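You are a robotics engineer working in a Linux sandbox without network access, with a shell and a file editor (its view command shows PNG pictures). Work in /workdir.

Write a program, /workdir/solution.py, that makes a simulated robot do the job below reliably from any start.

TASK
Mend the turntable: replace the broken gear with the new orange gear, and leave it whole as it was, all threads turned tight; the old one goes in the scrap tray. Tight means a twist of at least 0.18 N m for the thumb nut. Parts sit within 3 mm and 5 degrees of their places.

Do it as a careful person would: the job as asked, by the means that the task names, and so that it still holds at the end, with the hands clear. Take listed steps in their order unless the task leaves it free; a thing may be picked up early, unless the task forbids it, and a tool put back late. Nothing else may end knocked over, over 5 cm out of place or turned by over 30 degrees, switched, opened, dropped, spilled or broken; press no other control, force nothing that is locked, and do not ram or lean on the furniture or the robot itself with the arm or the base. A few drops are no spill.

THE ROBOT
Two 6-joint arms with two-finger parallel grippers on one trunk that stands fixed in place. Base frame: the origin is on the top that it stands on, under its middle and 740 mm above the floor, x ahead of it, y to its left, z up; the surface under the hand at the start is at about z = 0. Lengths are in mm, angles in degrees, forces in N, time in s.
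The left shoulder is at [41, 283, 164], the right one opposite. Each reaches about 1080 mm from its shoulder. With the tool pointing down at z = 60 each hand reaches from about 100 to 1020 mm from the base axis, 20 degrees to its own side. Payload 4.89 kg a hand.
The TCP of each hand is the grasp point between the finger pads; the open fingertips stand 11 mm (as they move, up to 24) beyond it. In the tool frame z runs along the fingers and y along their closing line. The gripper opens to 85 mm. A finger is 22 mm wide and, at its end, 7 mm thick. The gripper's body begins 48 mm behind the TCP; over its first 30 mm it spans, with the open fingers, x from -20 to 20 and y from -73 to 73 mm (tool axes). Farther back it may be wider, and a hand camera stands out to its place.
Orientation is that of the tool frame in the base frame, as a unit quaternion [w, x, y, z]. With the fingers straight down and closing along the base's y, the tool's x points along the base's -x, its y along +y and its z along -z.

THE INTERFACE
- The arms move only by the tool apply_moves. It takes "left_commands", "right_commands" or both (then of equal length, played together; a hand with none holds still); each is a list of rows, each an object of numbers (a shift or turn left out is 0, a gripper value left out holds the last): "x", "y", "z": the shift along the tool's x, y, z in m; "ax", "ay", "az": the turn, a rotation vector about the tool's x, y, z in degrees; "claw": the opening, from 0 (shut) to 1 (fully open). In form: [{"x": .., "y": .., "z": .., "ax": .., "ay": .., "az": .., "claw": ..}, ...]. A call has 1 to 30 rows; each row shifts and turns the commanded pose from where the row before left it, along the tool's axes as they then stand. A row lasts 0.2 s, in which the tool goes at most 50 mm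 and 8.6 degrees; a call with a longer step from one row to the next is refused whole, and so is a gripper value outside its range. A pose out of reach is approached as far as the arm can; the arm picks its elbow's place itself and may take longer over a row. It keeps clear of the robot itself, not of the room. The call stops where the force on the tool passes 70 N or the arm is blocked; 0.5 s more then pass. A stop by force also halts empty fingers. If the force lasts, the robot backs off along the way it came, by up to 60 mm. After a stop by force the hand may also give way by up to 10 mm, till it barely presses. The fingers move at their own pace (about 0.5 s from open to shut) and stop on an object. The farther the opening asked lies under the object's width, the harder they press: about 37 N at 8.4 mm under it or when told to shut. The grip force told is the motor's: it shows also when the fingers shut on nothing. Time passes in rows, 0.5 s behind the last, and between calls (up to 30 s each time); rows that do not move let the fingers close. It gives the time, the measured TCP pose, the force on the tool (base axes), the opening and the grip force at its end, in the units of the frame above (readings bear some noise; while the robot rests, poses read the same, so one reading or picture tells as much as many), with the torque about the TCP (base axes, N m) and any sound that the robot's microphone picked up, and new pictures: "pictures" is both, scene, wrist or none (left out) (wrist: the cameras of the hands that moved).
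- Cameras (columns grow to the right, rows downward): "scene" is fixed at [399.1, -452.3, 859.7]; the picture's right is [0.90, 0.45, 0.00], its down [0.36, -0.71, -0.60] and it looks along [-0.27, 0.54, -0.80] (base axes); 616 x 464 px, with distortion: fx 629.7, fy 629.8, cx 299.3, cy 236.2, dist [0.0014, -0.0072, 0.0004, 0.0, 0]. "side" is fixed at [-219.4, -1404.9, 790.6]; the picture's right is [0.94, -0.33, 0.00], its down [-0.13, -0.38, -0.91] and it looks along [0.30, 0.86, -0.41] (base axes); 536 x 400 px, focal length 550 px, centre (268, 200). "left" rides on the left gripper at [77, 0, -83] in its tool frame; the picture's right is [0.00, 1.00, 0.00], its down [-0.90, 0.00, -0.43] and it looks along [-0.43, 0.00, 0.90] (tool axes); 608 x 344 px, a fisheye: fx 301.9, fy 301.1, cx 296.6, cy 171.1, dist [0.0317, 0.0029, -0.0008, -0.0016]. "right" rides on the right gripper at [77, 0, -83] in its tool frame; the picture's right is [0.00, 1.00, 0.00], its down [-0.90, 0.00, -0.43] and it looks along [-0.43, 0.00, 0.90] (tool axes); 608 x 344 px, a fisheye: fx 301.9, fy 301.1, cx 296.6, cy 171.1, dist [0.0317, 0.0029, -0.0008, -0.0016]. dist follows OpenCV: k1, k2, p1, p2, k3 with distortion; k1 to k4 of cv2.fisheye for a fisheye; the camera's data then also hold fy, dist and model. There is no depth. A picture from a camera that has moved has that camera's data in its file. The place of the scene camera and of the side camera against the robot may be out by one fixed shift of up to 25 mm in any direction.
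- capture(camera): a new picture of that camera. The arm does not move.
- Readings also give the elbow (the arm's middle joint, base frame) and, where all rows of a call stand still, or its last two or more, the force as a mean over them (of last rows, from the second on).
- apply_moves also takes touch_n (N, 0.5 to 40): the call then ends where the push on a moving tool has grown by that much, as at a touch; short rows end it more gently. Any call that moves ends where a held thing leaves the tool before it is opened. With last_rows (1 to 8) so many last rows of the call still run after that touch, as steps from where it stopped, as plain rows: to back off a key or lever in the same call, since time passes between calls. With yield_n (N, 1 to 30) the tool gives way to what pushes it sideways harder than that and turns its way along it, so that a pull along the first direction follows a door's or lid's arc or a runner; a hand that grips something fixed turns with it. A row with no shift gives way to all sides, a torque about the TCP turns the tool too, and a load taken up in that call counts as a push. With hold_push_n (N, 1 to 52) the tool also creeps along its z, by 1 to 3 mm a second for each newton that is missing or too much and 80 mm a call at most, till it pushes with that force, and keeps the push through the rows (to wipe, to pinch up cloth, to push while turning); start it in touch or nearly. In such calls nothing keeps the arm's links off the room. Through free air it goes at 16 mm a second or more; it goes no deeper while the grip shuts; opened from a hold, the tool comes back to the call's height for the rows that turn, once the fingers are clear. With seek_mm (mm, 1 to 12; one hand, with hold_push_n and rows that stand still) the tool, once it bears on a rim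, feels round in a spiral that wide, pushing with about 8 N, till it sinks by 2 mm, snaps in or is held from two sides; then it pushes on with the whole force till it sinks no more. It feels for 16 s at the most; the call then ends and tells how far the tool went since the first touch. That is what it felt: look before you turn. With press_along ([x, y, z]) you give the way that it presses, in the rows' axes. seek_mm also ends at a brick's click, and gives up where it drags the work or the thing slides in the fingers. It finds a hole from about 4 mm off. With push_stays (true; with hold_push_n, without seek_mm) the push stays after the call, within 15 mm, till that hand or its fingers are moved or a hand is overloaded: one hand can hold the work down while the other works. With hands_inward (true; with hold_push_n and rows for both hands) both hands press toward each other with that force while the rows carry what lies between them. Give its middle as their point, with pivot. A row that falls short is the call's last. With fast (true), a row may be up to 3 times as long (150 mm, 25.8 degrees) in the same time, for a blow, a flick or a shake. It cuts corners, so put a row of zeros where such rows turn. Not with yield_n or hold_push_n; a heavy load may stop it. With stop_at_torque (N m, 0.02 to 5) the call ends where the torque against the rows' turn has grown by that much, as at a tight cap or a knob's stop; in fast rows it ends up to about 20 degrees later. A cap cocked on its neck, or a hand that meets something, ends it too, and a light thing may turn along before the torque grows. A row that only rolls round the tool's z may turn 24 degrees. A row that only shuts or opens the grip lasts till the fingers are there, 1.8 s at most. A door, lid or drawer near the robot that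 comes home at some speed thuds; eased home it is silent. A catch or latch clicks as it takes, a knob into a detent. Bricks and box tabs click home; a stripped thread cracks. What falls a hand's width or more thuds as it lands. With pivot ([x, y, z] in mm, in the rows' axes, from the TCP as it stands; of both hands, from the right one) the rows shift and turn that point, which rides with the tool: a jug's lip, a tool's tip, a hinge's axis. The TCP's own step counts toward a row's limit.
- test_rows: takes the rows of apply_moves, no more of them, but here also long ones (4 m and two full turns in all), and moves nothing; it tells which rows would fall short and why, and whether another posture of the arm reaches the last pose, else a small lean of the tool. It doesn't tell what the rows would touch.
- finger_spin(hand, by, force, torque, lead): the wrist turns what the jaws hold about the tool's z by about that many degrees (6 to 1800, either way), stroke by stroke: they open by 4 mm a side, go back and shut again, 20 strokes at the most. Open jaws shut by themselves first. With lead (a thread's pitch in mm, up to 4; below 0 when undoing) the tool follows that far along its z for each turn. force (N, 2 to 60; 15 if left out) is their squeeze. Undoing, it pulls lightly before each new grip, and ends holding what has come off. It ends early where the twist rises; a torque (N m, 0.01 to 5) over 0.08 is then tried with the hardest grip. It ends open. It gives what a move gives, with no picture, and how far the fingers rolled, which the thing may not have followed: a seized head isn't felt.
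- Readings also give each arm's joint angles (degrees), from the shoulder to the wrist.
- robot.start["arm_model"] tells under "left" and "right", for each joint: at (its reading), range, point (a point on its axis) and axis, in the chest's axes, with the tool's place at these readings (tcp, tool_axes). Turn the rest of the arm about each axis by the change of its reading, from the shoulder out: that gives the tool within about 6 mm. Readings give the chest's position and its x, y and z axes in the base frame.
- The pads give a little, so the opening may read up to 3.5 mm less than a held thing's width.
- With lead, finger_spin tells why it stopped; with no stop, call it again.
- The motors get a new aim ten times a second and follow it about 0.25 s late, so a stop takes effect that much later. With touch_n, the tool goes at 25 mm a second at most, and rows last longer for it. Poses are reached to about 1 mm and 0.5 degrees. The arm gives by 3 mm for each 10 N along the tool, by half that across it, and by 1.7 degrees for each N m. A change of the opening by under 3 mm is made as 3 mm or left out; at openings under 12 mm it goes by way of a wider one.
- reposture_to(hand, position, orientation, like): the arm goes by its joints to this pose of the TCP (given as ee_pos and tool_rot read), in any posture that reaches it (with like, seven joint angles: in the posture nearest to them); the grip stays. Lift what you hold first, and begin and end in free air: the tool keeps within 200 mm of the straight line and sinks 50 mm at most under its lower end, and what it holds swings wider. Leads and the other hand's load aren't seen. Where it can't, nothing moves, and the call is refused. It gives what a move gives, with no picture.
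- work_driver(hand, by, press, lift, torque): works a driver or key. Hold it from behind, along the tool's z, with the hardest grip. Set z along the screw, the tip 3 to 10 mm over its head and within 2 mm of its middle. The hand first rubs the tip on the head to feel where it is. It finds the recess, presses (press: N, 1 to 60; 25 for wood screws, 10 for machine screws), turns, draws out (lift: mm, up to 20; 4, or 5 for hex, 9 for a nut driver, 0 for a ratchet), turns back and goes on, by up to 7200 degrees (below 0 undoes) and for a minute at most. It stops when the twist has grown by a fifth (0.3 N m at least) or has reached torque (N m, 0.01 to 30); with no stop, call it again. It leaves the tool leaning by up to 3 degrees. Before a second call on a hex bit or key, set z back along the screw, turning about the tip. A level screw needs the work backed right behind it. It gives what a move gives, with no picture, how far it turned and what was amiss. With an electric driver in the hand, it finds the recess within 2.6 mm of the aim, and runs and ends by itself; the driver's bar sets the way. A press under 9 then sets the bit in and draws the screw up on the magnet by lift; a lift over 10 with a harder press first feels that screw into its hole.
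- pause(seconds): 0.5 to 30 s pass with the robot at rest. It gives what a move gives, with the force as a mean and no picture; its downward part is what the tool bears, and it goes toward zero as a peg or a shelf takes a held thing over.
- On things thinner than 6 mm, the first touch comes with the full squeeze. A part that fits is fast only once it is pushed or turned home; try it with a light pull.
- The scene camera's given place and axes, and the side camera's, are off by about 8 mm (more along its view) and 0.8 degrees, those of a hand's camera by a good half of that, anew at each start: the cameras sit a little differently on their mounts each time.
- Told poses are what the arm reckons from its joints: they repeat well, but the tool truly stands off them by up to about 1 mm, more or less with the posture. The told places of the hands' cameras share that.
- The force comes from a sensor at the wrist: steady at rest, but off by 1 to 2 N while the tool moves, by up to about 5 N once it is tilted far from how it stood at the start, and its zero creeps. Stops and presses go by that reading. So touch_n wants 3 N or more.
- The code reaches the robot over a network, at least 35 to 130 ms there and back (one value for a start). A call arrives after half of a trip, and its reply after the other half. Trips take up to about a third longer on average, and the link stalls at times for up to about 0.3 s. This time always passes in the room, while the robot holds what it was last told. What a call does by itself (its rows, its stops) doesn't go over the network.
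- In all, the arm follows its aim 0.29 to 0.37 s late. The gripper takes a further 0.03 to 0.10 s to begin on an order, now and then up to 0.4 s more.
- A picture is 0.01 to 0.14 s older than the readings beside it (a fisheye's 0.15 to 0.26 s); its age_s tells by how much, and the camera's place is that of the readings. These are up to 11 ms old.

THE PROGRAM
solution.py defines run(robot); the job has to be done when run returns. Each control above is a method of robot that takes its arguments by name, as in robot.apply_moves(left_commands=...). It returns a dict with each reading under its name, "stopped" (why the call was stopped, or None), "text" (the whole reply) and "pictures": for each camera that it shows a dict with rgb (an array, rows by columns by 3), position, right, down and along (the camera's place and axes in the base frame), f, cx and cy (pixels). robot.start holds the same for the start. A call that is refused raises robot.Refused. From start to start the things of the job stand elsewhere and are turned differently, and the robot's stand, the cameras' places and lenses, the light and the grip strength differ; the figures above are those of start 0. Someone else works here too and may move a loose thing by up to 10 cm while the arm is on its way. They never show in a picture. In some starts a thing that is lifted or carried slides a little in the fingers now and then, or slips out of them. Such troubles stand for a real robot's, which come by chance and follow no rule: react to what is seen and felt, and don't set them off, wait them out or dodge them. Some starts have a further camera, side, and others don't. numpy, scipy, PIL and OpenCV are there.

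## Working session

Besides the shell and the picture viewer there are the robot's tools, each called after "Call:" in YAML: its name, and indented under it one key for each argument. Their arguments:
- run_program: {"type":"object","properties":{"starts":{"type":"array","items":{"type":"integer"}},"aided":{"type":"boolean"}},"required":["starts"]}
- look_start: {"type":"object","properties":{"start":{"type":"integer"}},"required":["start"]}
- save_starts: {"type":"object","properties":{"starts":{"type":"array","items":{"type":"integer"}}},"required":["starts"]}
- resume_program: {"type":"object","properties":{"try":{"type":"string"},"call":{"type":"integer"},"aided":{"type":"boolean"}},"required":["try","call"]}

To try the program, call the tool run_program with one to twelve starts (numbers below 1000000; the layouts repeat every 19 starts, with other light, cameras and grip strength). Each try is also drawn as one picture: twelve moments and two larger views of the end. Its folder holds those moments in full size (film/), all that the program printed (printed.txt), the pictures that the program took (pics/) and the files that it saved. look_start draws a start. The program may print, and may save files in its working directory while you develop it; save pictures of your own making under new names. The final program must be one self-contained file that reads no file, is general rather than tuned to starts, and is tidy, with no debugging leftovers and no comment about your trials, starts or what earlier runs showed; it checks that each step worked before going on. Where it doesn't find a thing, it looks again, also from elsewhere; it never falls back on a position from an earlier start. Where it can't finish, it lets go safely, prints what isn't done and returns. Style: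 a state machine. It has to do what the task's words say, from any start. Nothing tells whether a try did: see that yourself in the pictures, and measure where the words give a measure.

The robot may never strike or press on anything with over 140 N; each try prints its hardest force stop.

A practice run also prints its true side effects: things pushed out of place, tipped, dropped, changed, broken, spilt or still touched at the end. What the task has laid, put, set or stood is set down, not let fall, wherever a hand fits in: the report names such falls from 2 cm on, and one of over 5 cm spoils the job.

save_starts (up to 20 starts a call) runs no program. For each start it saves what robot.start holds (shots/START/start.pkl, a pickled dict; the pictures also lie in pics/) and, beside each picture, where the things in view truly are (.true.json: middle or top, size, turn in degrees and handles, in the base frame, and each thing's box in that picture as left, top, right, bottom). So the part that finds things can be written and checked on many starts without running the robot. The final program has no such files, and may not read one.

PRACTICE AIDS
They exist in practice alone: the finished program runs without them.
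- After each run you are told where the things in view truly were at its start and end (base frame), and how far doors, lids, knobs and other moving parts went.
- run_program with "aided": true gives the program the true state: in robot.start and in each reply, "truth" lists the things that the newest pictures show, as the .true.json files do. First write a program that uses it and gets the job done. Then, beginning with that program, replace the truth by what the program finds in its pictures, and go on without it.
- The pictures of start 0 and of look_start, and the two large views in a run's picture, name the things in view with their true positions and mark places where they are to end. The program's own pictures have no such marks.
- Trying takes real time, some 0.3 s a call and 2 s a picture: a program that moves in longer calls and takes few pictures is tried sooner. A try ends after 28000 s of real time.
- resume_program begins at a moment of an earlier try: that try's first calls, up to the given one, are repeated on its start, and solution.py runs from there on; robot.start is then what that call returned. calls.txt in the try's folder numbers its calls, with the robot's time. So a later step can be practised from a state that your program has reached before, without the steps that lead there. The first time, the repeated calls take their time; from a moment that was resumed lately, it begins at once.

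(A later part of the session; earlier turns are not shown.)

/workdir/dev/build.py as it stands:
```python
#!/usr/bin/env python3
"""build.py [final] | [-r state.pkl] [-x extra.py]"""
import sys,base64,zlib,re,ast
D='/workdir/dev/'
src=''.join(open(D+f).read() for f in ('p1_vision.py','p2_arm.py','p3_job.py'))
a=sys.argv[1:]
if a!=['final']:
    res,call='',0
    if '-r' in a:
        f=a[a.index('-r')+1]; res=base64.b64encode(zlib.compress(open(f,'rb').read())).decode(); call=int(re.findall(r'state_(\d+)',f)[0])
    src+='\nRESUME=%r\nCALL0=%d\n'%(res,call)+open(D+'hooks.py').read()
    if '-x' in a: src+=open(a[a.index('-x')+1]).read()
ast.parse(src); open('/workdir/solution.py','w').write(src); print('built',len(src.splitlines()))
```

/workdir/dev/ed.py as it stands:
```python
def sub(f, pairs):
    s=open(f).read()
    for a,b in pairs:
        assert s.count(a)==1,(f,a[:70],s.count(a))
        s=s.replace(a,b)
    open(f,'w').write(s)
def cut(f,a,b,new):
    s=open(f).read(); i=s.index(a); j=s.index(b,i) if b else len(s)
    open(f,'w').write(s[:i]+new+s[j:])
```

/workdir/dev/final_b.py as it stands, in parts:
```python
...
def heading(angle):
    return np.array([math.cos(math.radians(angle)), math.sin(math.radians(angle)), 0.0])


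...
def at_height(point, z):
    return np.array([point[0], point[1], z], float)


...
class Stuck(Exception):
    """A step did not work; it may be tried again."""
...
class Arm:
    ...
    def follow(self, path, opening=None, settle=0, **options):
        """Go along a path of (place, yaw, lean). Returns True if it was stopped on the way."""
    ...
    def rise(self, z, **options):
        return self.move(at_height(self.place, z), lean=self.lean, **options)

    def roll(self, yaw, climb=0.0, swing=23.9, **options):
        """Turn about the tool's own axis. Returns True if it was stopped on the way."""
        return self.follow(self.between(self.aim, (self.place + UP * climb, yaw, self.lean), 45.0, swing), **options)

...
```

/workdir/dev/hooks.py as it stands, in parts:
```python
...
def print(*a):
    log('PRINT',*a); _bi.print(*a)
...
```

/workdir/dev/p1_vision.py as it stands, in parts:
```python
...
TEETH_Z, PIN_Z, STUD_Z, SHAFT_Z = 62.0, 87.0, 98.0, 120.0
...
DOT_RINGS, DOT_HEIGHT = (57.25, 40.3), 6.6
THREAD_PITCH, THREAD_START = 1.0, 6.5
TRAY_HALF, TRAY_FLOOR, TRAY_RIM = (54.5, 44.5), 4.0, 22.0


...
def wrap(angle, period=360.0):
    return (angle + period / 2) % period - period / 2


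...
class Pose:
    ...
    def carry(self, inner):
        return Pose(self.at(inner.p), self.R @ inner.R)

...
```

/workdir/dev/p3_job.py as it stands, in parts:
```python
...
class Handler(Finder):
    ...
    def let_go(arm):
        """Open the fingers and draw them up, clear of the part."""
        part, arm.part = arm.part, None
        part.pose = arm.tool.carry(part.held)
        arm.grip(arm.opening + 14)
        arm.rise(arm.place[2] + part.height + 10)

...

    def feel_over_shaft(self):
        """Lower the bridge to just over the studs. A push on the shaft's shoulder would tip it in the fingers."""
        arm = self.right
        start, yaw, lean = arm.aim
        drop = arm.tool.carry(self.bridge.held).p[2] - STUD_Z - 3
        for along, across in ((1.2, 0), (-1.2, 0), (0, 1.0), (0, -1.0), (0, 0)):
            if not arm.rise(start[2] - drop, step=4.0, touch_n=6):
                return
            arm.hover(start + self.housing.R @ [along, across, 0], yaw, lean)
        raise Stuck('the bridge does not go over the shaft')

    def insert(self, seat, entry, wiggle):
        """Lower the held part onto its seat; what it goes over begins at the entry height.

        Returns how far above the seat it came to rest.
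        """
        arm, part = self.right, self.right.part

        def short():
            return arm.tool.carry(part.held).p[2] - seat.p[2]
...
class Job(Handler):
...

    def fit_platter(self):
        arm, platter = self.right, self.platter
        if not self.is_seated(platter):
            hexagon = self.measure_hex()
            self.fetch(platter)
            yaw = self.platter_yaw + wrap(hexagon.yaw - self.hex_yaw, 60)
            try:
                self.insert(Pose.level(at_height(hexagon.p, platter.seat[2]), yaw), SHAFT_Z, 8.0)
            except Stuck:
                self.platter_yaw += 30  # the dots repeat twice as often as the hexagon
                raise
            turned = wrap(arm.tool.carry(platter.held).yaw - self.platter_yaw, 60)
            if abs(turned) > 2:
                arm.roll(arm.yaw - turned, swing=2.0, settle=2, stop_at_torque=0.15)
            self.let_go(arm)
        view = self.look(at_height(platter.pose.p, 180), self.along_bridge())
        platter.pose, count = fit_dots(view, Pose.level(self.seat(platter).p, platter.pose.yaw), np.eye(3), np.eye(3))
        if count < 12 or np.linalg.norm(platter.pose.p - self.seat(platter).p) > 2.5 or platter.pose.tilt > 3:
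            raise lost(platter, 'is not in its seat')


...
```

```bash
cd /workdir/dev; python3 - <<'E'
from ed import sub
sub('p3_job.py',[("""        drop = arm.tool.carry(self.bridge.held).p[2] - STUD_Z - 3
        for along, across in ((1.2, 0), (-1.2, 0), (0, 1.0), (0, -1.0), (0, 0)):
            if not arm.rise(start[2] - drop, step=4.0, touch_n=6):
                return
""","""        low = start[2] - arm.tool.carry(self.bridge.held).p[2] + STUD_Z + 3
        for along, across in ((1.2, 0), (-1.2, 0), (0, 1.0), (0, -1.0), (0, 0)):
            hanging = arm.force[2]
            stopped = arm.rise(low, step=4.0, touch_n=6)
            only_brushed = arm.force[2] < hanging + 2
            if not stopped or only_brushed and not arm.rise(low, step=2.0, touch_n=6):
                return
"""),
("""            turned = wrap(arm.tool.carry(platter.held).yaw - self.platter_yaw, 60)
            if abs(turned) > 2:
                arm.roll(arm.yaw - turned, swing=2.0, settle=2, stop_at_torque=0.15)
            self.let_go(arm)
""","""            self.centre_platter()
            self.let_go(arm)
"""),
("""    def fit_platter(self):
""","""    def centre_platter(self):
        \"\"\"Turn the held platter back to how it stood, and by its play to either side, so that the shaft follows.\"\"\"
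        arm = self.right
        middle = arm.yaw - wrap(arm.tool.carry(self.platter.held).yaw - self.platter_yaw, 60)
        for aside in (HEX_PLAY, -HEX_PLAY, 0):
            arm.roll(middle + aside, swing=2.0, settle=2, stop_at_torque=0.15)

    def fit_platter(self):
""")])
sub('p1_vision.py',[("""THREAD_PITCH, THREAD_START = 1.0, 6.5
""","""THREAD_PITCH, THREAD_START = 1.0, 6.5
HEX_PLAY = 6.0
""")])
E
python3 build.py final; python3 lint.py
```

```text
built 1894
undefined set()
self attrs set()
unused []
long [] lines 1894
```

Call:
run_program:
  starts: [96,100,85]
  aided: true

```text
start 96: the program ran to its end; ended at 906 s after 439 calls; force stops 0; side effects: none; picture: runs/031_start96/film.png
truly, at the start (base frame, mm): teal gear middle [270.0, 90.0, 85.0], turned -90.0 degrees; orange gear middle [167.0, 192.0, 13.0], turned 16.0 degrees; blue bridge middle [270.0, 50.0, 82.0], turned -90.0 degrees; dotted platter middle [270.0, 90.0, 120.0], turned -90.0 degrees; thumb nut middle [270.0, -40.0, 94.0], turned -90.0 degrees; broken gear middle [270.0, 43.0, 63.0], turned -90.0 degrees; scrap tray top [281.0, -199.0, 4.0], turned -108.0 degrees; leaflet middle [565.0, 105.0, 133.0], turned -80.0 degrees; filament spool middle [620.0, 610.0, 32.0], turned -90.0 degrees; scrap tray middle [281.0, -199.0, 11.0], turned -108.0 degrees; turntable housing middle [270.0, 50.0, 49.0], turned -90.0 degrees
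truly, at the end (base frame, mm): teal gear middle [270.0, 89.0, 85.0], turned -90.0 degrees; orange gear middle [270.0, 42.0, 63.0], turned 15.0 degrees; blue bridge middle [270.0, 49.0, 81.0], turned -90.0 degrees; dotted platter middle [270.0, 89.0, 120.0], turned -90.0 degrees; thumb nut middle [270.0, -41.0, 94.0], turned -127.0 degrees; broken gear middle [283.0, -199.0, 17.0], turned -90.0 degrees; scrap tray top [281.0, -199.0, 4.0], turned -108.0 degrees; turntable housing middle [270.0, 49.0, 49.0], turned -90.0 degrees; leaflet middle [565.0, 105.0, 133.0], turned -80.0 degrees; scrap tray middle [281.0, -199.0, 11.0], turned -108.0 degrees
fit the bridge: the bridge does not go over the shaft

start 100: the program ran to its end; ended at 852 s after 410 calls; force stops 0; side effects: none; picture: runs/031_start100/film.png
truly, at the start (base frame, mm): teal gear middle [220.0, 40.0, 85.0], turned -90.0 degrees; orange gear middle [293.0, 187.0, 13.0], turned -90.0 degrees; blue bridge middle [220.0, 0.0, 82.0], turned -90.0 degrees; dotted platter middle [220.0, 40.0, 120.0], turned -90.0 degrees; thumb nut middle [220.0, -90.0, 94.0], turned -90.0 degrees; broken gear middle [220.0, -7.0, 63.0], turned -90.0 degrees; scrap tray top [166.0, -210.0, 4.0], turned -103.0 degrees; leaflet middle [496.0, -22.0, 133.0], turned -76.0 degrees; turntable housing middle [220.0, 0.0, 49.0], turned -90.0 degrees; stepper motor middle [600.0, -580.0, 31.0], turned -75.0 degrees
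truly, at the end (base frame, mm): teal gear middle [219.0, 40.0, 85.0], turned -91.0 degrees; orange gear middle [219.0, -7.0, 63.0], turned -38.0 degrees; blue bridge middle [219.0, -1.0, 81.0], turned -90.0 degrees; dotted platter middle [219.0, 40.0, 120.0], turned -90.0 degrees; thumb nut middle [220.0, -91.0, 94.0], turned -36.0 degrees; broken gear middle [166.0, -206.0, 17.0], turned -90.0 degrees; scrap tray top [167.0, -208.0, 4.0], turned -103.0 degrees; turntable housing middle [219.0, -1.0, 49.0], turned -90.0 degrees; leaflet middle [496.0, -22.0, 133.0], turned -76.0 degrees; scrap tray middle [167.0, -208.0, 11.0], turned -103.0 degrees

start 85: the program ran to its end; ended at 892 s after 421 calls; force stops 0; side effects: none; picture: runs/031_start85/film.png
truly, at the start (base frame, mm): teal gear middle [220.0, 90.0, 85.0], turned -90.0 degrees; orange gear middle [272.0, 286.0, 13.0], turned 53.0 degrees; blue bridge middle [220.0, 50.0, 82.0], turned -90.0 degrees; dotted platter middle [220.0, 90.0, 120.0], turned -90.0 degrees; thumb nut middle [220.0, 140.0, 94.0], turned -90.0 degrees; thumb nut middle [220.0, -40.0, 94.0], turned -90.0 degrees; broken gear middle [220.0, 43.0, 63.0], turned -90.0 degrees; scrap tray top [341.0, -241.0, 4.0], turned -117.0 degrees; leaflet middle [502.0, 70.0, 133.0], turned -87.0 degrees; filament spool middle [570.0, 610.0, 32.0], turned -90.0 degrees; scrap tray middle [341.0, -241.0, 11.0], turned -117.0 degrees
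truly, at the end (base frame, mm): teal gear middle [220.0, 90.0, 85.0], turned -90.0 degrees; orange gear middle [220.0, 43.0, 63.0], turned 90.0 degrees; blue bridge middle [220.0, 50.0, 81.0], turned -90.0 degrees; dotted platter middle [220.0, 90.0, 120.0], turned -90.0 degrees; thumb nut middle [220.0, 139.0, 94.0], turned -54.0 degrees; thumb nut middle [219.0, -41.0, 94.0], turned -22.0 degrees; broken gear middle [341.0, -240.0, 17.0], turned -90.0 degrees; scrap tray top [341.0, -241.0, 4.0], turned -117.0 degrees; turntable housing middle [220.0, 49.0, 49.0], turned -90.0 degrees; leaflet middle [502.0, 70.0, 133.0], turned -87.0 degrees
fit the platter: the fingers missed the platter
```

```bash
cd /workdir; awk '$1>=215 && $1<=282 {printf "%s:%s:%s ", $1,$2,substr($4,1,1)}' runs/031_start96/calls.txt
```

```text
215:444.9:a 216:445.1:c 217:446.8:a 218:446.9:c 219:453.1:a 220:453.2:c 221:456.2:a 222:456.3:c 223:460.1:a 224:461.1:a 225:462.6:a 226:464.2:a 227:465.7:a 228:467.4:a 229:467.6:c 230:468.7:a 231:471.6:a 232:471.8:c 233:472.8:a 234:474.3:a 235:476.5:a 236:477.9:a 237:479.5:a 238:481.0:a 239:483.2:a 240:484.5:a 241:486.0:a 242:488.1:a 243:489.6:a 244:491.2:a 245:492.8:a 246:494.3:a 247:496.6:a 248:498.0:a 249:499.7:a 250:502.0:a 251:503.5:a 252:505.2:a 253:506.8:a 254:508.1:a 255:510.2:a 256:511.2:a 257:513.1:a 258:514.2:a 259:515.2:a 260:516.3:a 261:520.1:a 262:520.2:c 263:526.4:a 264:526.5:c 265:532.8:a 266:532.9:c 267:536.6:a 268:537.6:a 269:539.1:a 270:540.7:a 271:542.2:a 272:542.4:c 273:543.5:a 274:546.4:a 275:546.5:c 276:547.6:a 277:549.1:a 278:550.7:a 279:552.2:a 280:554.2:a 281:556.7:a 282:557.9:a 
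```

```bash
cd /workdir; cp solution.py dev/final_c.py; cat > solution.py <<'E'
def run(robot):
    def truth():
        t = robot.capture(camera='scene').get('truth')
        for x in t:
            if any(k in x['name'] for k in ('teal', 'bridge')):
                print('   ', x['name'], x.get('centre'), x.get('yaw'), x.get('tilt'), x.get('foot_top_z'))
    def show(r):
        print(r['time'], r['right_ee_pos'], r['right_ft_force'], r['right_moment'], (r['stopped'] or '')[:40])
    show(robot.start); truth()
    for k in range(3):
        r = robot.apply_moves(right_commands=[{'z': 0.002}] * 3 if k == 0 else [{'z': 0.001}], touch_n=6)
        show(r)
    truth()
    for k in range(3):
        show(robot.apply_moves(right_commands=[{'z': -0.004}] * 4))
        show(robot.apply_moves(right_commands=[{'z': 0.004}] * 4, touch_n=(6, 10, 15)[k]))
    truth()
E
```

```text
(no output)
```

Call:
resume_program:
  try: "031_start96"
  call: 235
  aided: true

```text
start 96: the program ran to its end; ended at 490 s after 12 calls; force stops 0; side effects: tt bridge is still touched; picture: runs/032_start96/film.png
truly, at the start (base frame, mm): teal gear middle [270.0, 90.0, 85.0], turned -90.0 degrees; orange gear middle [167.0, 192.0, 13.0], turned 16.0 degrees; blue bridge middle [270.0, 50.0, 82.0], turned -90.0 degrees; dotted platter middle [270.0, 90.0, 120.0], turned -90.0 degrees; thumb nut middle [270.0, -40.0, 94.0], turned -90.0 degrees; broken gear middle [270.0, 43.0, 63.0], turned -90.0 degrees; scrap tray top [281.0, -199.0, 4.0], turned -108.0 degrees; leaflet middle [565.0, 105.0, 133.0], turned -80.0 degrees; filament spool middle [620.0, 610.0, 32.0], turned -90.0 degrees; scrap tray middle [281.0, -199.0, 11.0], turned -108.0 degrees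; turntable housing middle [270.0, 50.0, 49.0], turned -90.0 degrees
truly, at the end (base frame, mm): teal gear middle [270.0, 90.0, 85.0], turned -91.0 degrees; orange gear middle [270.0, 43.0, 63.0], turned 16.0 degrees; blue bridge middle [270.0, 50.0, 112.0], turned -90.0 degrees; dotted platter middle [276.0, 273.0, 13.0], turned -90.0 degrees; thumb nut middle [397.0, 57.0, 8.0], turned -157.0 degrees; thumb nut middle [144.0, 70.0, 8.0], turned -157.0 degrees; broken gear middle [283.0, -199.0, 17.0], turned -90.0 degrees; scrap tray top [281.0, -199.0, 4.0], turned -108.0 degrees; turntable housing middle [270.0, 50.0, 49.0], turned -90.0 degrees; scrap tray middle [281.0, -199.0, 11.0], turned -108.0 degrees; leaflet middle [565.0, 105.0, 133.0], turned -80.0 degrees
476.5 [270.1, 49.8, 131.1] [0.4, 0.8, 1.3] [-0.08, 0.02, 0.02] stopped in row 7 (right hand): the force
    teal gear [270.0, 90.0, 85.0] -91.0 0 [50.0, 120.0]
    blue bridge [270.0, 50.0, 111.0] -90.0 0 [106.0, 116.0]
478.0 [270.1, 49.9, 130.8] [0.3, -0.4, 1.3] [0.03, 0.01, 0.02] stopped in row 3 (right hand): the force
478.9 [270.2, 49.9, 130.7] [-0.2, -0.7, 3.1] [0.05, 0.01, 0.03] 
480.0 [270.2, 49.9, 130.7] [-0.9, -1.7, 6.6] [0.18, 0.05, 0.04] 
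    teal gear [270.0, 90.0, 85.0] -91.0 0 [50.0, 120.0]
    blue bridge [270.0, 50.0, 111.0] -90.0 1 [105.0, 117.0]
481.7 [269.9, 49.7, 144.5] [0.4, 0.4, -0.8] [-0.07, 0.06, 0.0] 
483.5 [270.1, 50.1, 131.1] [0.2, 0.2, 0.8] [-0.06, 0.04, 0.03] stopped in row 4 (right hand): the force
485.0 [269.8, 49.9, 147.6] [0.0, 0.7, -1.1] [-0.1, 0.03, 0.0] 
486.6 [270.0, 49.9, 131.3] [0.0, 0.2, 0.0] [-0.02, 0.02, 0.04] 
488.2 [269.7, 49.7, 146.8] [-0.3, 0.8, -0.5] [-0.09, -0.07, -0.01] 
489.7 [270.0, 49.9, 131.2] [-0.4, 0.6, -0.3] [-0.07, -0.05, 0.04] 
    teal gear [270.0, 90.0, 85.0] -91.0 0 [50.0, 120.0]
    blue bridge [270.0, 50.0, 112.0] -90.0 0 [106.0, 117.0]
```

```bash
cd /workdir; cp dev/final_c.py solution.py; cat runs/032_start96/printed.txt
```

```text
476.5 [270.1, 49.8, 131.1] [0.4, 0.8, 1.3] [-0.08, 0.02, 0.02] stopped in row 7 (right hand): the force
    teal gear [270.0, 90.0, 85.0] -91.0 0 [50.0, 120.0]
    blue bridge [270.0, 50.0, 111.0] -90.0 0 [106.0, 116.0]
478.0 [270.1, 49.9, 130.8] [0.3, -0.4, 1.3] [0.03, 0.01, 0.02] stopped in row 3 (right hand): the force
478.9 [270.2, 49.9, 130.7] [-0.2, -0.7, 3.1] [0.05, 0.01, 0.03] 
480.0 [270.2, 49.9, 130.7] [-0.9, -1.7, 6.6] [0.18, 0.05, 0.04] 
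    teal gear [270.0, 90.0, 85.0] -91.0 0 [50.0, 120.0]
    blue bridge [270.0, 50.0, 111.0] -90.0 1 [105.0, 117.0]
481.7 [269.9, 49.7, 144.5] [0.4, 0.4, -0.8] [-0.07, 0.06, 0.0] 
483.5 [270.1, 50.1, 131.1] [0.2, 0.2, 0.8] [-0.06, 0.04, 0.03] stopped in row 4 (right hand): the force
485.0 [269.8, 49.9, 147.6] [0.0, 0.7, -1.1] [-0.1, 0.03, 0.0] 
486.6 [270.0, 49.9, 131.3] [0.0, 0.2, 0.0] [-0.02, 0.02, 0.04] 
488.2 [269.7, 49.7, 146.8] [-0.3, 0.8, -0.5] [-0.09, -0.07, -0.01] 
489.7 [270.0, 49.9, 131.2] [-0.4, 0.6, -0.3] [-0.07, -0.05, 0.04] 
    teal gear [270.0, 90.0, 85.0] -91.0 0 [50.0, 120.0]
    blue bridge [270.0, 50.0, 112.0] -90.0 0 [106.0, 117.0]
```

```bash
cd /workdir; cat > solution.py <<'E'
import math
def run(robot):
    def truth():
        t = robot.capture(camera='scene').get('truth')
        for x in t:
            if any(k in x['name'] for k in ('teal', 'bridge', 'housing')):
                print('   ', x['name'], x.get('centre'), x.get('yaw'), x.get('tilt'), x.get('foot_top_z'))
    def show(r):
        print(r['time'], r['right_ee_pos'], r['right_ft_force'], r['right_moment'], (r['stopped'] or '')[:40])
    show(robot.start); truth()
    for radius in (0.8, 1.4, 2.0):
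        pts = [(0, 0)] + [(radius * math.cos(math.radians(a)), radius * math.sin(math.radians(a))) for a in range(0, 361, 30)] + [(0, 0)]
        rows = [{'x': (b[0] - a[0]) / 1000, 'y': (b[1] - a[1]) / 1000} for a, b in zip(pts, pts[1:])]
        r = robot.apply_moves(right_commands=rows, hold_push_n=3.5)
        show(r); truth()
        if r['right_ee_pos'][2] < 127: break
E
```

```text
(no output)
```

Call:
resume_program:
  try: "031_start96"
  call: 235
  aided: true

```text
start 96: the program ran to its end; ended at 480 s after 3 calls; force stops 0; side effects: tt bridge is still touched; picture: runs/033_start96/film.png
truly, at the start (base frame, mm): teal gear middle [270.0, 90.0, 85.0], turned -90.0 degrees; orange gear middle [167.0, 192.0, 13.0], turned 16.0 degrees; blue bridge middle [270.0, 50.0, 82.0], turned -90.0 degrees; dotted platter middle [270.0, 90.0, 120.0], turned -90.0 degrees; thumb nut middle [270.0, -40.0, 94.0], turned -90.0 degrees; broken gear middle [270.0, 43.0, 63.0], turned -90.0 degrees; scrap tray top [281.0, -199.0, 4.0], turned -108.0 degrees; leaflet middle [565.0, 105.0, 133.0], turned -80.0 degrees; filament spool middle [620.0, 610.0, 32.0], turned -90.0 degrees; scrap tray middle [281.0, -199.0, 11.0], turned -108.0 degrees; turntable housing middle [270.0, 50.0, 49.0], turned -90.0 degrees
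truly, at the end (base frame, mm): teal gear middle [270.0, 90.0, 85.0], turned -91.0 degrees; orange gear middle [270.0, 43.0, 63.0], turned 16.0 degrees; blue bridge middle [270.0, 50.0, 99.0], turned -90.0 degrees; dotted platter middle [276.0, 273.0, 13.0], turned -90.0 degrees; thumb nut middle [397.0, 57.0, 8.0], turned -157.0 degrees; thumb nut middle [144.0, 70.0, 8.0], turned -157.0 degrees; broken gear middle [283.0, -199.0, 17.0], turned -90.0 degrees; scrap tray top [281.0, -199.0, 4.0], turned -108.0 degrees; turntable housing middle [270.0, 50.0, 49.0], turned -90.0 degrees; scrap tray middle [281.0, -199.0, 11.0], turned -108.0 degrees; leaflet middle [565.0, 105.0, 133.0], turned -80.0 degrees
476.5 [270.1, 49.8, 131.1] [0.4, 0.8, 1.3] [-0.08, 0.02, 0.02] stopped in row 7 (right hand): the force
    teal gear [270.0, 90.0, 85.0] -91.0 0 [50.0, 120.0]
    blue bridge [270.0, 50.0, 111.0] -90.0 0 [106.0, 116.0]
    turntable housing [270.0, 50.0, 49.0] -90.0 0 [0.0, 98.0]
480.3 [270.3, 49.9, 118.9] [-0.1, -0.2, -0.3] [0.03, -0.01, 0.05] 
    teal gear [270.0, 90.0, 85.0] -91.0 0 [50.0, 120.0]
    blue bridge [270.0, 50.0, 99.0] -90.0 0 [94.0, 104.0]
    turntable housing [270.0, 50.0, 49.0] -90.0 0 [0.0, 98.0]
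```

```bash
cd /workdir; cp solution.py dev/tmp/ring.py; cp dev/final_c.py solution.py; cat runs/033_start96/printed.txt
```

```text
476.5 [270.1, 49.8, 131.1] [0.4, 0.8, 1.3] [-0.08, 0.02, 0.02] stopped in row 7 (right hand): the force
    teal gear [270.0, 90.0, 85.0] -91.0 0 [50.0, 120.0]
    blue bridge [270.0, 50.0, 111.0] -90.0 0 [106.0, 116.0]
    turntable housing [270.0, 50.0, 49.0] -90.0 0 [0.0, 98.0]
480.3 [270.3, 49.9, 118.9] [-0.1, -0.2, -0.3] [0.03, -0.01, 0.05] 
    teal gear [270.0, 90.0, 85.0] -91.0 0 [50.0, 120.0]
    blue bridge [270.0, 50.0, 99.0] -90.0 0 [94.0, 104.0]
    turntable housing [270.0, 50.0, 49.0] -90.0 0 [0.0, 98.0]
```

```bash
cd /workdir/dev; python3 - <<'E'
from ed import cut
cut('p3_job.py','    def feel_over_shaft(self):','    def insert(self, seat','''    def feel_over_shaft(self):
        """Lower the bridge past the shaft's shoulder. On it, it circles lightly: a hard push would tip it."""
        arm = self.right
        start, yaw, lean = arm.aim
        low = start[2] - arm.tool.carry(self.bridge.held).p[2] + STUD_Z + 3
        if not arm.rise(low, step=4.0, touch_n=6):
            return
        for radius in (0.8, 1.4, 2.0):
            middle = at_height(start, arm.place[2])
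            ring = [middle + heading(angle) * radius for angle in range(0, 361, 30)]
            arm.follow([(point, yaw, lean) for point in (*ring, middle)], hold_push_n=3.5)
            if arm.tool.p[2] < low + 2:
                return
        raise Stuck('the bridge does not go over the shaft')

''')
E
python3 build.py final; python3 lint.py; grep -n "def feel_over_shaft" -B2 -A18 p3_job.py
```

```text
built 1895
undefined set()
self attrs set()
unused []
long [] lines 1895
553-        raise Stuck(f'the {part.name} does not come to lie upright')
554-
555:    def feel_over_shaft(self):
556-        """Lower the bridge past the shaft's shoulder. On it, it circles lightly: a hard push would tip it."""
557-        arm = self.right
558-        start, yaw, lean = arm.aim
559-        low = start[2] - arm.tool.carry(self.bridge.held).p[2] + STUD_Z + 3
560-        if not arm.rise(low, step=4.0, touch_n=6):
561-            return
562-        for radius in (0.8, 1.4, 2.0):
563-            middle = at_height(start, arm.place[2])
564-            ring = [middle + heading(angle) * radius for angle in range(0, 361, 30)]
565-            arm.follow([(point, yaw, lean) for point in (*ring, middle)], hold_push_n=3.5)
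566-            if arm.tool.p[2] < low + 2:
567-                return
568-        raise Stuck('the bridge does not go over the shaft')
569-
570-    def insert(self, seat, entry, wiggle):
571-        """Lower the held part onto its seat; what it goes over begins at the entry height.
572-
573-        Returns how far above the seat it came to rest.
```

Call:
run_program:
  starts: [96,85]
  aided: true

```text
start 96: the program ran to its end; ended at 901 s after 436 calls; force stops 0; side effects: none; picture: runs/034_start96/film.png
truly, at the start (base frame, mm): teal gear middle [270.0, 90.0, 85.0], turned -90.0 degrees; orange gear middle [167.0, 192.0, 13.0], turned 16.0 degrees; blue bridge middle [270.0, 50.0, 82.0], turned -90.0 degrees; dotted platter middle [270.0, 90.0, 120.0], turned -90.0 degrees; thumb nut middle [270.0, -40.0, 94.0], turned -90.0 degrees; broken gear middle [270.0, 43.0, 63.0], turned -90.0 degrees; scrap tray top [281.0, -199.0, 4.0], turned -108.0 degrees; leaflet middle [565.0, 105.0, 133.0], turned -80.0 degrees; filament spool middle [620.0, 610.0, 32.0], turned -90.0 degrees; scrap tray middle [281.0, -199.0, 11.0], turned -108.0 degrees; turntable housing middle [270.0, 50.0, 49.0], turned -90.0 degrees
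truly, at the end (base frame, mm): teal gear middle [269.0, 90.0, 85.0], turned -91.0 degrees; orange gear middle [269.0, 43.0, 63.0], turned 16.0 degrees; blue bridge middle [270.0, 50.0, 81.0], turned -90.0 degrees; dotted platter middle [269.0, 90.0, 120.0], turned -90.0 degrees; thumb nut middle [270.0, -40.0, 94.0], turned -126.0 degrees; broken gear middle [282.0, -202.0, 17.0], turned -90.0 degrees; scrap tray top [281.0, -199.0, 4.0], turned -108.0 degrees; turntable housing middle [270.0, 50.0, 49.0], turned -90.0 degrees; leaflet middle [565.0, 105.0, 133.0], turned -80.0 degrees; scrap tray middle [281.0, -199.0, 11.0], turned -108.0 degrees
fit the far nut: the fingers missed the far nut

start 85: the program ran to its end; ended at 897 s after 428 calls; force stops 0; side effects: none; picture: runs/034_start85/film.png
truly, at the start (base frame, mm): teal gear middle [220.0, 90.0, 85.0], turned -90.0 degrees; orange gear middle [272.0, 286.0, 13.0], turned 53.0 degrees; blue bridge middle [220.0, 50.0, 82.0], turned -90.0 degrees; dotted platter middle [220.0, 90.0, 120.0], turned -90.0 degrees; thumb nut middle [220.0, 140.0, 94.0], turned -90.0 degrees; thumb nut middle [220.0, -40.0, 94.0], turned -90.0 degrees; broken gear middle [220.0, 43.0, 63.0], turned -90.0 degrees; scrap tray top [341.0, -241.0, 4.0], turned -117.0 degrees; leaflet middle [502.0, 70.0, 133.0], turned -87.0 degrees; filament spool middle [570.0, 610.0, 32.0], turned -90.0 degrees; scrap tray middle [341.0, -241.0, 11.0], turned -117.0 degrees
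truly, at the end (base frame, mm): teal gear middle [220.0, 89.0, 85.0], turned -91.0 degrees; orange gear middle [220.0, 42.0, 63.0], turned 90.0 degrees; blue bridge middle [220.0, 49.0, 81.0], turned -90.0 degrees; dotted platter middle [220.0, 89.0, 120.0], turned -90.0 degrees; thumb nut middle [220.0, 139.0, 94.0], turned -36.0 degrees; thumb nut middle [221.0, -41.0, 94.0], turned -156.0 degrees; broken gear middle [341.0, -241.0, 17.0], turned -90.0 degrees; scrap tray top [341.0, -241.0, 4.0], turned -117.0 degrees; turntable housing middle [220.0, 49.0, 49.0], turned -90.0 degrees; leaflet middle [502.0, 70.0, 133.0], turned -87.0 degrees
fit the near nut: the fingers missed the near nut
```

Call:
run_program:
  starts: [105,106,107,108,109,110,111,112,113,114,115,116]

```text
start 105: the program ran to its end; ended at 886 s after 405 calls; force stops 0; side effects: none; picture: runs/035_start105/film.png
truly, at the start (base frame, mm): teal gear middle [320.0, 240.0, 85.0], turned -90.0 degrees; orange gear middle [265.0, 393.0, 13.0], turned -126.0 degrees; blue bridge middle [320.0, 200.0, 82.0], turned -90.0 degrees; dotted platter middle [320.0, 240.0, 120.0], turned -90.0 degrees; thumb nut middle [320.0, 290.0, 94.0], turned -90.0 degrees; thumb nut middle [320.0, 110.0, 94.0], turned -90.0 degrees; broken gear middle [320.0, 193.0, 63.0], turned -90.0 degrees; scrap tray top [478.0, -87.0, 4.0], turned -69.0 degrees; leaflet middle [583.0, 228.0, 133.0], turned -71.0 degrees; scrap tray middle [478.0, -87.0, 11.0], turned -69.0 degrees; turntable housing middle [320.0, 200.0, 49.0], turned -90.0 degrees; filament spool middle [670.0, 760.0, 32.0], turned -90.0 degrees
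truly, at the end (base frame, mm): teal gear middle [318.0, 240.0, 85.0], turned -91.0 degrees; orange gear middle [319.0, 193.0, 63.0], turned -114.0 degrees; blue bridge middle [319.0, 200.0, 81.0], turned -89.0 degrees; dotted platter middle [318.0, 240.0, 120.0], turned -90.0 degrees; thumb nut middle [318.0, 290.0, 94.0], turned -48.0 degrees; thumb nut middle [319.0, 110.0, 94.0], turned -30.0 degrees; broken gear middle [482.0, -88.0, 17.0], turned -90.0 degrees; scrap tray top [478.0, -87.0, 4.0], turned -69.0 degrees; turntable housing middle [319.0, 200.0, 49.0], turned -90.0 degrees; leaflet middle [583.0, 228.0, 133.0], turned -71.0 degrees

start 106: the program ran to its end; ended at 873 s after 407 calls; force stops 0; side effects: none; picture: runs/035_start106/film.png
truly, at the start (base frame, mm): teal gear middle [320.0, 140.0, 85.0], turned -90.0 degrees; orange gear middle [262.0, 266.0, 13.0], turned 3.0 degrees; blue bridge middle [320.0, 100.0, 82.0], turned -90.0 degrees; dotted platter middle [320.0, 140.0, 120.0], turned -90.0 degrees; thumb nut middle [320.0, 190.0, 94.0], turned -90.0 degrees; thumb nut middle [320.0, 10.0, 94.0], turned -90.0 degrees; broken gear middle [320.0, 93.0, 63.0], turned -90.0 degrees; scrap tray top [278.0, -107.0, 4.0], turned -65.0 degrees; leaflet middle [637.0, -21.0, 133.0], turned -98.0 degrees; turntable housing middle [320.0, 100.0, 49.0], turned -90.0 degrees; scrap tray middle [278.0, -107.0, 11.0], turned -65.0 degrees
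truly, at the end (base frame, mm): teal gear middle [320.0, 139.0, 85.0], turned -90.0 degrees; orange gear middle [320.0, 92.0, 63.0], turned 14.0 degrees; blue bridge middle [319.0, 99.0, 81.0], turned -90.0 degrees; dotted platter middle [320.0, 139.0, 120.0], turned -90.0 degrees; thumb nut middle [319.0, 189.0, 94.0], turned 23.0 degrees; thumb nut middle [320.0, 9.0, 94.0], turned 10.0 degrees; broken gear middle [276.0, -108.0, 17.0], turned -90.0 degrees; scrap tray top [278.0, -107.0, 4.0], turned -65.0 degrees; turntable housing middle [320.0, 99.0, 49.0], turned -90.0 degrees; scrap tray middle [278.0, -107.0, 11.0], turned -65.0 degrees; leaflet middle [637.0, -21.0, 133.0], turned -98.0 degrees

start 107: the program ran to its end; ended at 1038 s after 482 calls; force stops 0; side effects: none; picture: runs/035_start107/film.png
truly, at the start (base frame, mm): teal gear middle [320.0, 40.0, 85.0], turned -90.0 degrees; orange gear middle [215.0, 57.0, 13.0], turned 151.0 degrees; blue bridge middle [320.0, 0.0, 82.0], turned -90.0 degrees; dotted platter middle [320.0, 40.0, 120.0], turned -90.0 degrees; thumb nut middle [320.0, -90.0, 94.0], turned -90.0 degrees; broken gear middle [320.0, -7.0, 63.0], turned -90.0 degrees; scrap tray top [429.0, -271.0, 4.0], turned -66.0 degrees; leaflet middle [671.0, 24.0, 133.0], turned -74.0 degrees; stepper motor middle [700.0, -580.0, 31.0], turned -75.0 degrees; scrap tray middle [429.0, -271.0, 11.0], turned -66.0 degrees; turntable housing middle [320.0, 0.0, 49.0], turned -90.0 degrees
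truly, at the end (base frame, mm): teal gear middle [319.0, 39.0, 85.0], turned -90.0 degrees; orange gear middle [319.0, -8.0, 63.0], turned -141.0 degrees; blue bridge middle [320.0, -1.0, 81.0], turned -90.0 degrees; dotted platter middle [319.0, 39.0, 120.0], turned -30.0 degrees; thumb nut middle [319.0, -91.0, 94.0], turned 0.0 degrees; broken gear middle [429.0, -270.0, 17.0], turned -90.0 degrees; scrap tray top [429.0, -271.0, 4.0], turned -66.0 degrees; turntable housing middle [319.0, -1.0, 49.0], turned -90.0 degrees; leaflet middle [671.0, 24.0, 133.0], turned -74.0 degrees; scrap tray middle [429.0, -271.0, 11.0], turned -66.0 degrees
fit the platter: the platter slipped from the fingers
fit the platter: the platter does not go home

start 108: the program ran to its end; ended at 875 s after 406 calls; force stops 0; side effects: none; picture: runs/035_start108/film.png
truly, at the start (base frame, mm): teal gear middle [320.0, 140.0, 85.0], turned -90.0 degrees; orange gear middle [355.0, 317.0, 13.0], turned 129.0 degrees; blue bridge middle [320.0, 100.0, 82.0], turned -90.0 degrees; dotted platter middle [320.0, 140.0, 120.0], turned -90.0 degrees; thumb nut middle [320.0, 190.0, 94.0], turned -90.0 degrees; thumb nut middle [320.0, 10.0, 94.0], turned -90.0 degrees; broken gear middle [320.0, 93.0, 63.0], turned -90.0 degrees; scrap tray top [314.0, -192.0, 4.0], turned -56.0 degrees; leaflet middle [597.0, 10.0, 133.0], turned -92.0 degrees; filament spool middle [670.0, 660.0, 32.0], turned -90.0 degrees; scrap tray middle [314.0, -192.0, 11.0], turned -56.0 degrees
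truly, at the end (base frame, mm): teal gear middle [320.0, 140.0, 85.0], turned -90.0 degrees; orange gear middle [320.0, 93.0, 63.0], turned 140.0 degrees; blue bridge middle [320.0, 99.0, 81.0], turned -90.0 degrees; dotted platter middle [320.0, 139.0, 120.0], turned -90.0 degrees; thumb nut middle [320.0, 189.0, 94.0], turned 4.0 degrees; thumb nut middle [319.0, 9.0, 94.0], turned 24.0 degrees; broken gear middle [312.0, -194.0, 17.0], turned -90.0 degrees; scrap tray top [314.0, -192.0, 4.0], turned -56.0 degrees; turntable housing middle [319.0, 99.0, 49.0], turned -90.0 degrees; leaflet middle [597.0, 10.0, 133.0], turned -92.0 degrees; scrap tray middle [314.0, -192.0, 11.0], turned -56.0 degrees

start 109: the program ran to its end; ended at 870 s after 427 calls; force stops 0; side effects: none; picture: runs/035_start109/film.png
truly, at the start (base frame, mm): teal gear middle [220.0, 140.0, 85.0], turned -90.0 degrees; orange gear middle [253.0, 318.0, 13.0], turned -49.0 degrees; blue bridge middle [220.0, 100.0, 82.0], turned -90.0 degrees; dotted platter middle [220.0, 140.0, 120.0], turned -90.0 degrees; thumb nut middle [220.0, 190.0, 94.0], turned -90.0 degrees; thumb nut middle [220.0, 10.0, 94.0], turned -90.0 degrees; broken gear middle [220.0, 93.0, 63.0], turned -90.0 degrees; scrap tray top [269.0, -127.0, 4.0], turned -87.0 degrees; leaflet middle [479.0, 50.0, 133.0], turned -81.0 degrees; filament spool middle [570.0, 660.0, 32.0], turned -90.0 degrees; scrap tray middle [269.0, -127.0, 11.0], turned -87.0 degrees
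truly, at the end (base frame, mm): teal gear middle [220.0, 140.0, 85.0], turned -90.0 degrees; orange gear middle [220.0, 93.0, 63.0], turned -39.0 degrees; blue bridge middle [220.0, 99.0, 81.0], turned -90.0 degrees; dotted platter middle [221.0, 140.0, 120.0], turned -90.0 degrees; thumb nut middle [220.0, 190.0, 94.0], turned -15.0 degrees; thumb nut middle [220.0, 10.0, 94.0], turned 2.0 degrees; broken gear middle [270.0, -128.0, 17.0], turned -90.0 degrees; scrap tray top [269.0, -127.0, 4.0], turned -87.0 degrees; turntable housing middle [220.0, 100.0, 49.0], turned -90.0 degrees; leaflet middle [479.0, 50.0, 133.0], turned -81.0 degrees; scrap tray middle [269.0, -127.0, 11.0], turned -87.0 degrees
fit the far nut: the fingers missed the far nut

start 110: the program ran to its end; ended at 859 s after 406 calls; force stops 0; side effects: none; picture: runs/035_start110/film.png
truly, at the start (base frame, mm): teal gear middle [320.0, 40.0, 85.0], turned -90.0 degrees; orange gear middle [396.0, 156.0, 13.0], turned -7.0 degrees; blue bridge middle [320.0, 0.0, 82.0], turned -90.0 degrees; dotted platter middle [320.0, 40.0, 120.0], turned -90.0 degrees; thumb nut middle [320.0, 90.0, 94.0], turned -90.0 degrees; thumb nut middle [320.0, -90.0, 94.0], turned -90.0 degrees; broken gear middle [320.0, -7.0, 63.0], turned -90.0 degrees; scrap tray top [431.0, -292.0, 4.0], turned -69.0 degrees; scrap tray middle [431.0, -292.0, 11.0], turned -69.0 degrees; leaflet middle [628.0, -49.0, 133.0], turned -96.0 degrees; turntable housing middle [320.0, 0.0, 49.0], turned -90.0 degrees; stepper motor middle [700.0, -580.0, 31.0], turned -75.0 degrees; filament spool middle [670.0, 560.0, 32.0], turned -90.0 degrees
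truly, at the end (base frame, mm): teal gear middle [320.0, 40.0, 85.0], turned -91.0 degrees; orange gear middle [320.0, -7.0, 63.0], turned -13.0 degrees; blue bridge middle [320.0, 0.0, 81.0], turned -91.0 degrees; dotted platter middle [320.0, 40.0, 120.0], turned -90.0 degrees; thumb nut middle [320.0, 90.0, 94.0], turned -31.0 degrees; thumb nut middle [319.0, -90.0, 94.0], turned -2.0 degrees; broken gear middle [432.0, -294.0, 17.0], turned -90.0 degrees; scrap tray top [431.0, -292.0, 4.0], turned -69.0 degrees; turntable housing middle [320.0, 0.0, 49.0], turned -90.0 degrees; leaflet middle [628.0, -49.0, 133.0], turned -96.0 degrees

start 111: the program ran to its end; ended at 889 s after 419 calls; force stops 0; side effects: none; picture: runs/035_start111/film.png
truly, at the start (base frame, mm): teal gear middle [220.0, 40.0, 85.0], turned -90.0 degrees; orange gear middle [270.0, 208.0, 13.0], turned -93.0 degrees; blue bridge middle [220.0, 0.0, 82.0], turned -90.0 degrees; dotted platter middle [220.0, 40.0, 120.0], turned -90.0 degrees; thumb nut middle [220.0, 90.0, 94.0], turned -90.0 degrees; thumb nut middle [220.0, -90.0, 94.0], turned -90.0 degrees; broken gear middle [220.0, -7.0, 63.0], turned -90.0 degrees; scrap tray top [305.0, -291.0, 4.0], turned -110.0 degrees; leaflet middle [484.0, 79.0, 133.0], turned -81.0 degrees; stepper motor middle [600.0, -580.0, 31.0], turned -75.0 degrees; scrap tray middle [305.0, -291.0, 11.0], turned -110.0 degrees; filament spool middle [570.0, 560.0, 32.0], turned -90.0 degrees; turntable housing middle [220.0, 0.0, 49.0], turned -90.0 degrees
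truly, at the end (base frame, mm): teal gear middle [218.0, 40.0, 85.0], turned -90.0 degrees; orange gear middle [219.0, -7.0, 63.0], turned -13.0 degrees; blue bridge middle [218.0, -1.0, 81.0], turned -90.0 degrees; dotted platter middle [218.0, 40.0, 120.0], turned -90.0 degrees; thumb nut middle [218.0, 89.0, 94.0], turned -26.0 degrees; thumb nut middle [219.0, -91.0, 94.0], turned 21.0 degrees; broken gear middle [305.0, -292.0, 17.0], turned -90.0 degrees; scrap tray top [305.0, -291.0, 4.0], turned -110.0 degrees; turntable housing middle [218.0, -1.0, 49.0], turned -90.0 degrees; leaflet middle [484.0, 79.0, 133.0], turned -81.0 degrees
fit the new gear: the fingers missed the new gear

start 112: the program ran to its end; ended at 803 s after 394 calls; force stops 0; side effects: none; picture: runs/035_start112/film.png
truly, at the start (base frame, mm): teal gear middle [270.0, 90.0, 85.0], turned -90.0 degrees; orange gear middle [391.0, 335.0, 13.0], turned 26.0 degrees; blue bridge middle [270.0, 50.0, 82.0], turned -90.0 degrees; dotted platter middle [270.0, 90.0, 120.0], turned -90.0 degrees; thumb nut middle [270.0, 140.0, 94.0], turned -90.0 degrees; thumb nut middle [270.0, -40.0, 94.0], turned -90.0 degrees; broken gear middle [270.0, 43.0, 63.0], turned -90.0 degrees; scrap tray top [333.0, -195.0, 4.0], turned -93.0 degrees; leaflet middle [617.0, -19.0, 133.0], turned -110.0 degrees; scrap tray middle [333.0, -195.0, 11.0], turned -93.0 degrees; filament spool middle [620.0, 610.0, 32.0], turned -90.0 degrees; turntable housing middle [270.0, 50.0, 49.0], turned -90.0 degrees
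truly, at the end (base frame, mm): teal gear middle [270.0, 89.0, 85.0], turned -92.0 degrees; orange gear middle [270.0, 42.0, 63.0], turned 14.0 degrees; blue bridge middle [270.0, 49.0, 81.0], turned -90.0 degrees; dotted platter middle [270.0, 89.0, 120.0], turned -90.0 degrees; thumb nut middle [270.0, 139.0, 94.0], turned 39.0 degrees; thumb nut middle [269.0, -41.0, 94.0], turned -126.0 degrees; broken gear middle [334.0, -197.0, 17.0], turned -90.0 degrees; scrap tray top [333.0, -195.0, 4.0], turned -93.0 degrees; turntable housing middle [270.0, 49.0, 49.0], turned -90.0 degrees; scrap tray middle [333.0, -195.0, 11.0], turned -93.0 degrees; leaflet middle [617.0, -19.0, 133.0], turned -110.0 degrees

start 113: the program ran to its end; ended at 856 s after 403 calls; force stops 0; side effects: none; picture: runs/035_start113/film.png
truly, at the start (base frame, mm): teal gear middle [320.0, 140.0, 85.0], turned -90.0 degrees; orange gear middle [212.0, 276.0, 13.0], turned 173.0 degrees; blue bridge middle [320.0, 100.0, 82.0], turned -90.0 degrees; dotted platter middle [320.0, 140.0, 120.0], turned -90.0 degrees; thumb nut middle [320.0, 10.0, 94.0], turned -90.0 degrees; broken gear middle [320.0, 93.0, 63.0], turned -90.0 degrees; scrap tray top [451.0, -196.0, 4.0], turned -54.0 degrees; leaflet middle [558.0, 121.0, 133.0], turned -78.0 degrees; scrap tray middle [451.0, -196.0, 11.0], turned -54.0 degrees; turntable housing middle [320.0, 100.0, 49.0], turned -90.0 degrees
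truly, at the end (base frame, mm): teal gear middle [318.0, 140.0, 85.0], turned -91.0 degrees; orange gear middle [318.0, 93.0, 63.0], turned 167.0 degrees; blue bridge middle [318.0, 100.0, 81.0], turned -90.0 degrees; dotted platter middle [318.0, 140.0, 120.0], turned -90.0 degrees; thumb nut middle [318.0, 10.0, 94.0], turned 12.0 degrees; broken gear middle [449.0, -198.0, 17.0], turned -89.0 degrees; scrap tray top [451.0, -196.0, 4.0], turned -54.0 degrees; turntable housing middle [318.0, 100.0, 49.0], turned -90.0 degrees; leaflet middle [558.0, 121.0, 133.0], turned -78.0 degrees

start 114: the program ran to its end; ended at 888 s after 434 calls; force stops 0; side effects: none; picture: runs/035_start114/film.png
truly, at the start (base frame, mm): orange gear middle [257.0, 164.0, 13.0], turned -169.0 degrees; blue bridge middle [220.0, 0.0, 82.0], turned -90.0 degrees; dotted platter middle [220.0, 40.0, 120.0], turned -90.0 degrees; thumb nut middle [220.0, -90.0, 94.0], turned -90.0 degrees; broken gear middle [220.0, -7.0, 63.0], turned -90.0 degrees; scrap tray top [150.0, -212.0, 4.0], turned -98.0 degrees; leaflet middle [525.0, -102.0, 133.0], turned -77.0 degrees; stepper motor middle [600.0, -580.0, 31.0], turned -75.0 degrees; turntable housing middle [220.0, 0.0, 49.0], turned -90.0 degrees
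truly, at the end (base frame, mm): orange gear middle [220.0, -8.0, 63.0], turned 167.0 degrees; blue bridge middle [221.0, -1.0, 81.0], turned -90.0 degrees; dotted platter middle [221.0, 39.0, 120.0], turned -90.0 degrees; thumb nut middle [220.0, -91.0, 94.0], turned 23.0 degrees; broken gear middle [155.0, -208.0, 17.0], turned -90.0 degrees; scrap tray top [151.0, -211.0, 4.0], turned -98.0 degrees; turntable housing middle [220.0, -1.0, 49.0], turned -90.0 degrees; scrap tray middle [151.0, -211.0, 11.0], turned -98.0 degrees; leaflet middle [525.0, -102.0, 133.0], turned -77.0 degrees
fit the new gear: the fingers missed the new gear

start 115: the program ran to its end; ended at 843 s after 409 calls; force stops 0; side effects: none; picture: runs/035_start115/film.png
truly, at the start (base frame, mm): teal gear middle [270.0, 90.0, 85.0], turned -90.0 degrees; orange gear middle [167.0, 192.0, 13.0], turned 16.0 degrees; blue bridge middle [270.0, 50.0, 82.0], turned -90.0 degrees; dotted platter middle [270.0, 90.0, 120.0], turned -90.0 degrees; thumb nut middle [270.0, 140.0, 94.0], turned -90.0 degrees; thumb nut middle [270.0, -40.0, 94.0], turned -90.0 degrees; broken gear middle [270.0, 43.0, 63.0], turned -90.0 degrees; scrap tray top [281.0, -199.0, 4.0], turned -108.0 degrees; leaflet middle [565.0, 105.0, 133.0], turned -80.0 degrees; scrap tray middle [281.0, -199.0, 11.0], turned -108.0 degrees; filament spool middle [620.0, 610.0, 32.0], turned -90.0 degrees; turntable housing middle [270.0, 50.0, 49.0], turned -90.0 degrees
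truly, at the end (base frame, mm): teal gear middle [271.0, 89.0, 85.0], turned -91.0 degrees; orange gear middle [270.0, 42.0, 63.0], turned 13.0 degrees; blue bridge middle [270.0, 49.0, 81.0], turned -90.0 degrees; dotted platter middle [271.0, 89.0, 120.0], turned -90.0 degrees; thumb nut middle [270.0, 139.0, 94.0], turned 13.0 degrees; thumb nut middle [270.0, -41.0, 94.0], turned 8.0 degrees; broken gear middle [282.0, -200.0, 17.0], turned -90.0 degrees; scrap tray top [281.0, -199.0, 4.0], turned -108.0 degrees; turntable housing middle [270.0, 49.0, 49.0], turned -90.0 degrees; leaflet middle [565.0, 105.0, 133.0], turned -80.0 degrees; scrap tray middle [281.0, -199.0, 11.0], turned -108.0 degrees

start 116: the program ran to its end; ended at 851 s after 404 calls; force stops 0; side effects: none; picture: runs/035_start116/film.png
truly, at the start (base frame, mm): teal gear middle [220.0, 240.0, 85.0], turned -90.0 degrees; orange gear middle [410.0, 268.0, 13.0], turned 159.0 degrees; blue bridge middle [220.0, 200.0, 82.0], turned -90.0 degrees; dotted platter middle [220.0, 240.0, 120.0], turned -90.0 degrees; thumb nut middle [220.0, 110.0, 94.0], turned -90.0 degrees; broken gear middle [220.0, 193.0, 63.0], turned -90.0 degrees; scrap tray top [306.0, -93.0, 4.0], turned -92.0 degrees; turntable housing middle [220.0, 200.0, 49.0], turned -90.0 degrees; leaflet middle [563.0, 110.0, 133.0], turned -91.0 degrees; scrap tray middle [306.0, -93.0, 11.0], turned -92.0 degrees
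truly, at the end (base frame, mm): teal gear middle [219.0, 240.0, 85.0], turned -91.0 degrees; orange gear middle [219.0, 193.0, 63.0], turned 167.0 degrees; blue bridge middle [219.0, 200.0, 81.0], turned -90.0 degrees; dotted platter middle [219.0, 240.0, 120.0], turned -90.0 degrees; thumb nut middle [219.0, 110.0, 94.0], turned 7.0 degrees; broken gear middle [306.0, -96.0, 17.0], turned -90.0 degrees; scrap tray top [306.0, -93.0, 4.0], turned -92.0 degrees; turntable housing middle [219.0, 200.0, 49.0], turned -90.0 degrees; leaflet middle [563.0, 110.0, 133.0], turned -91.0 degrees
```

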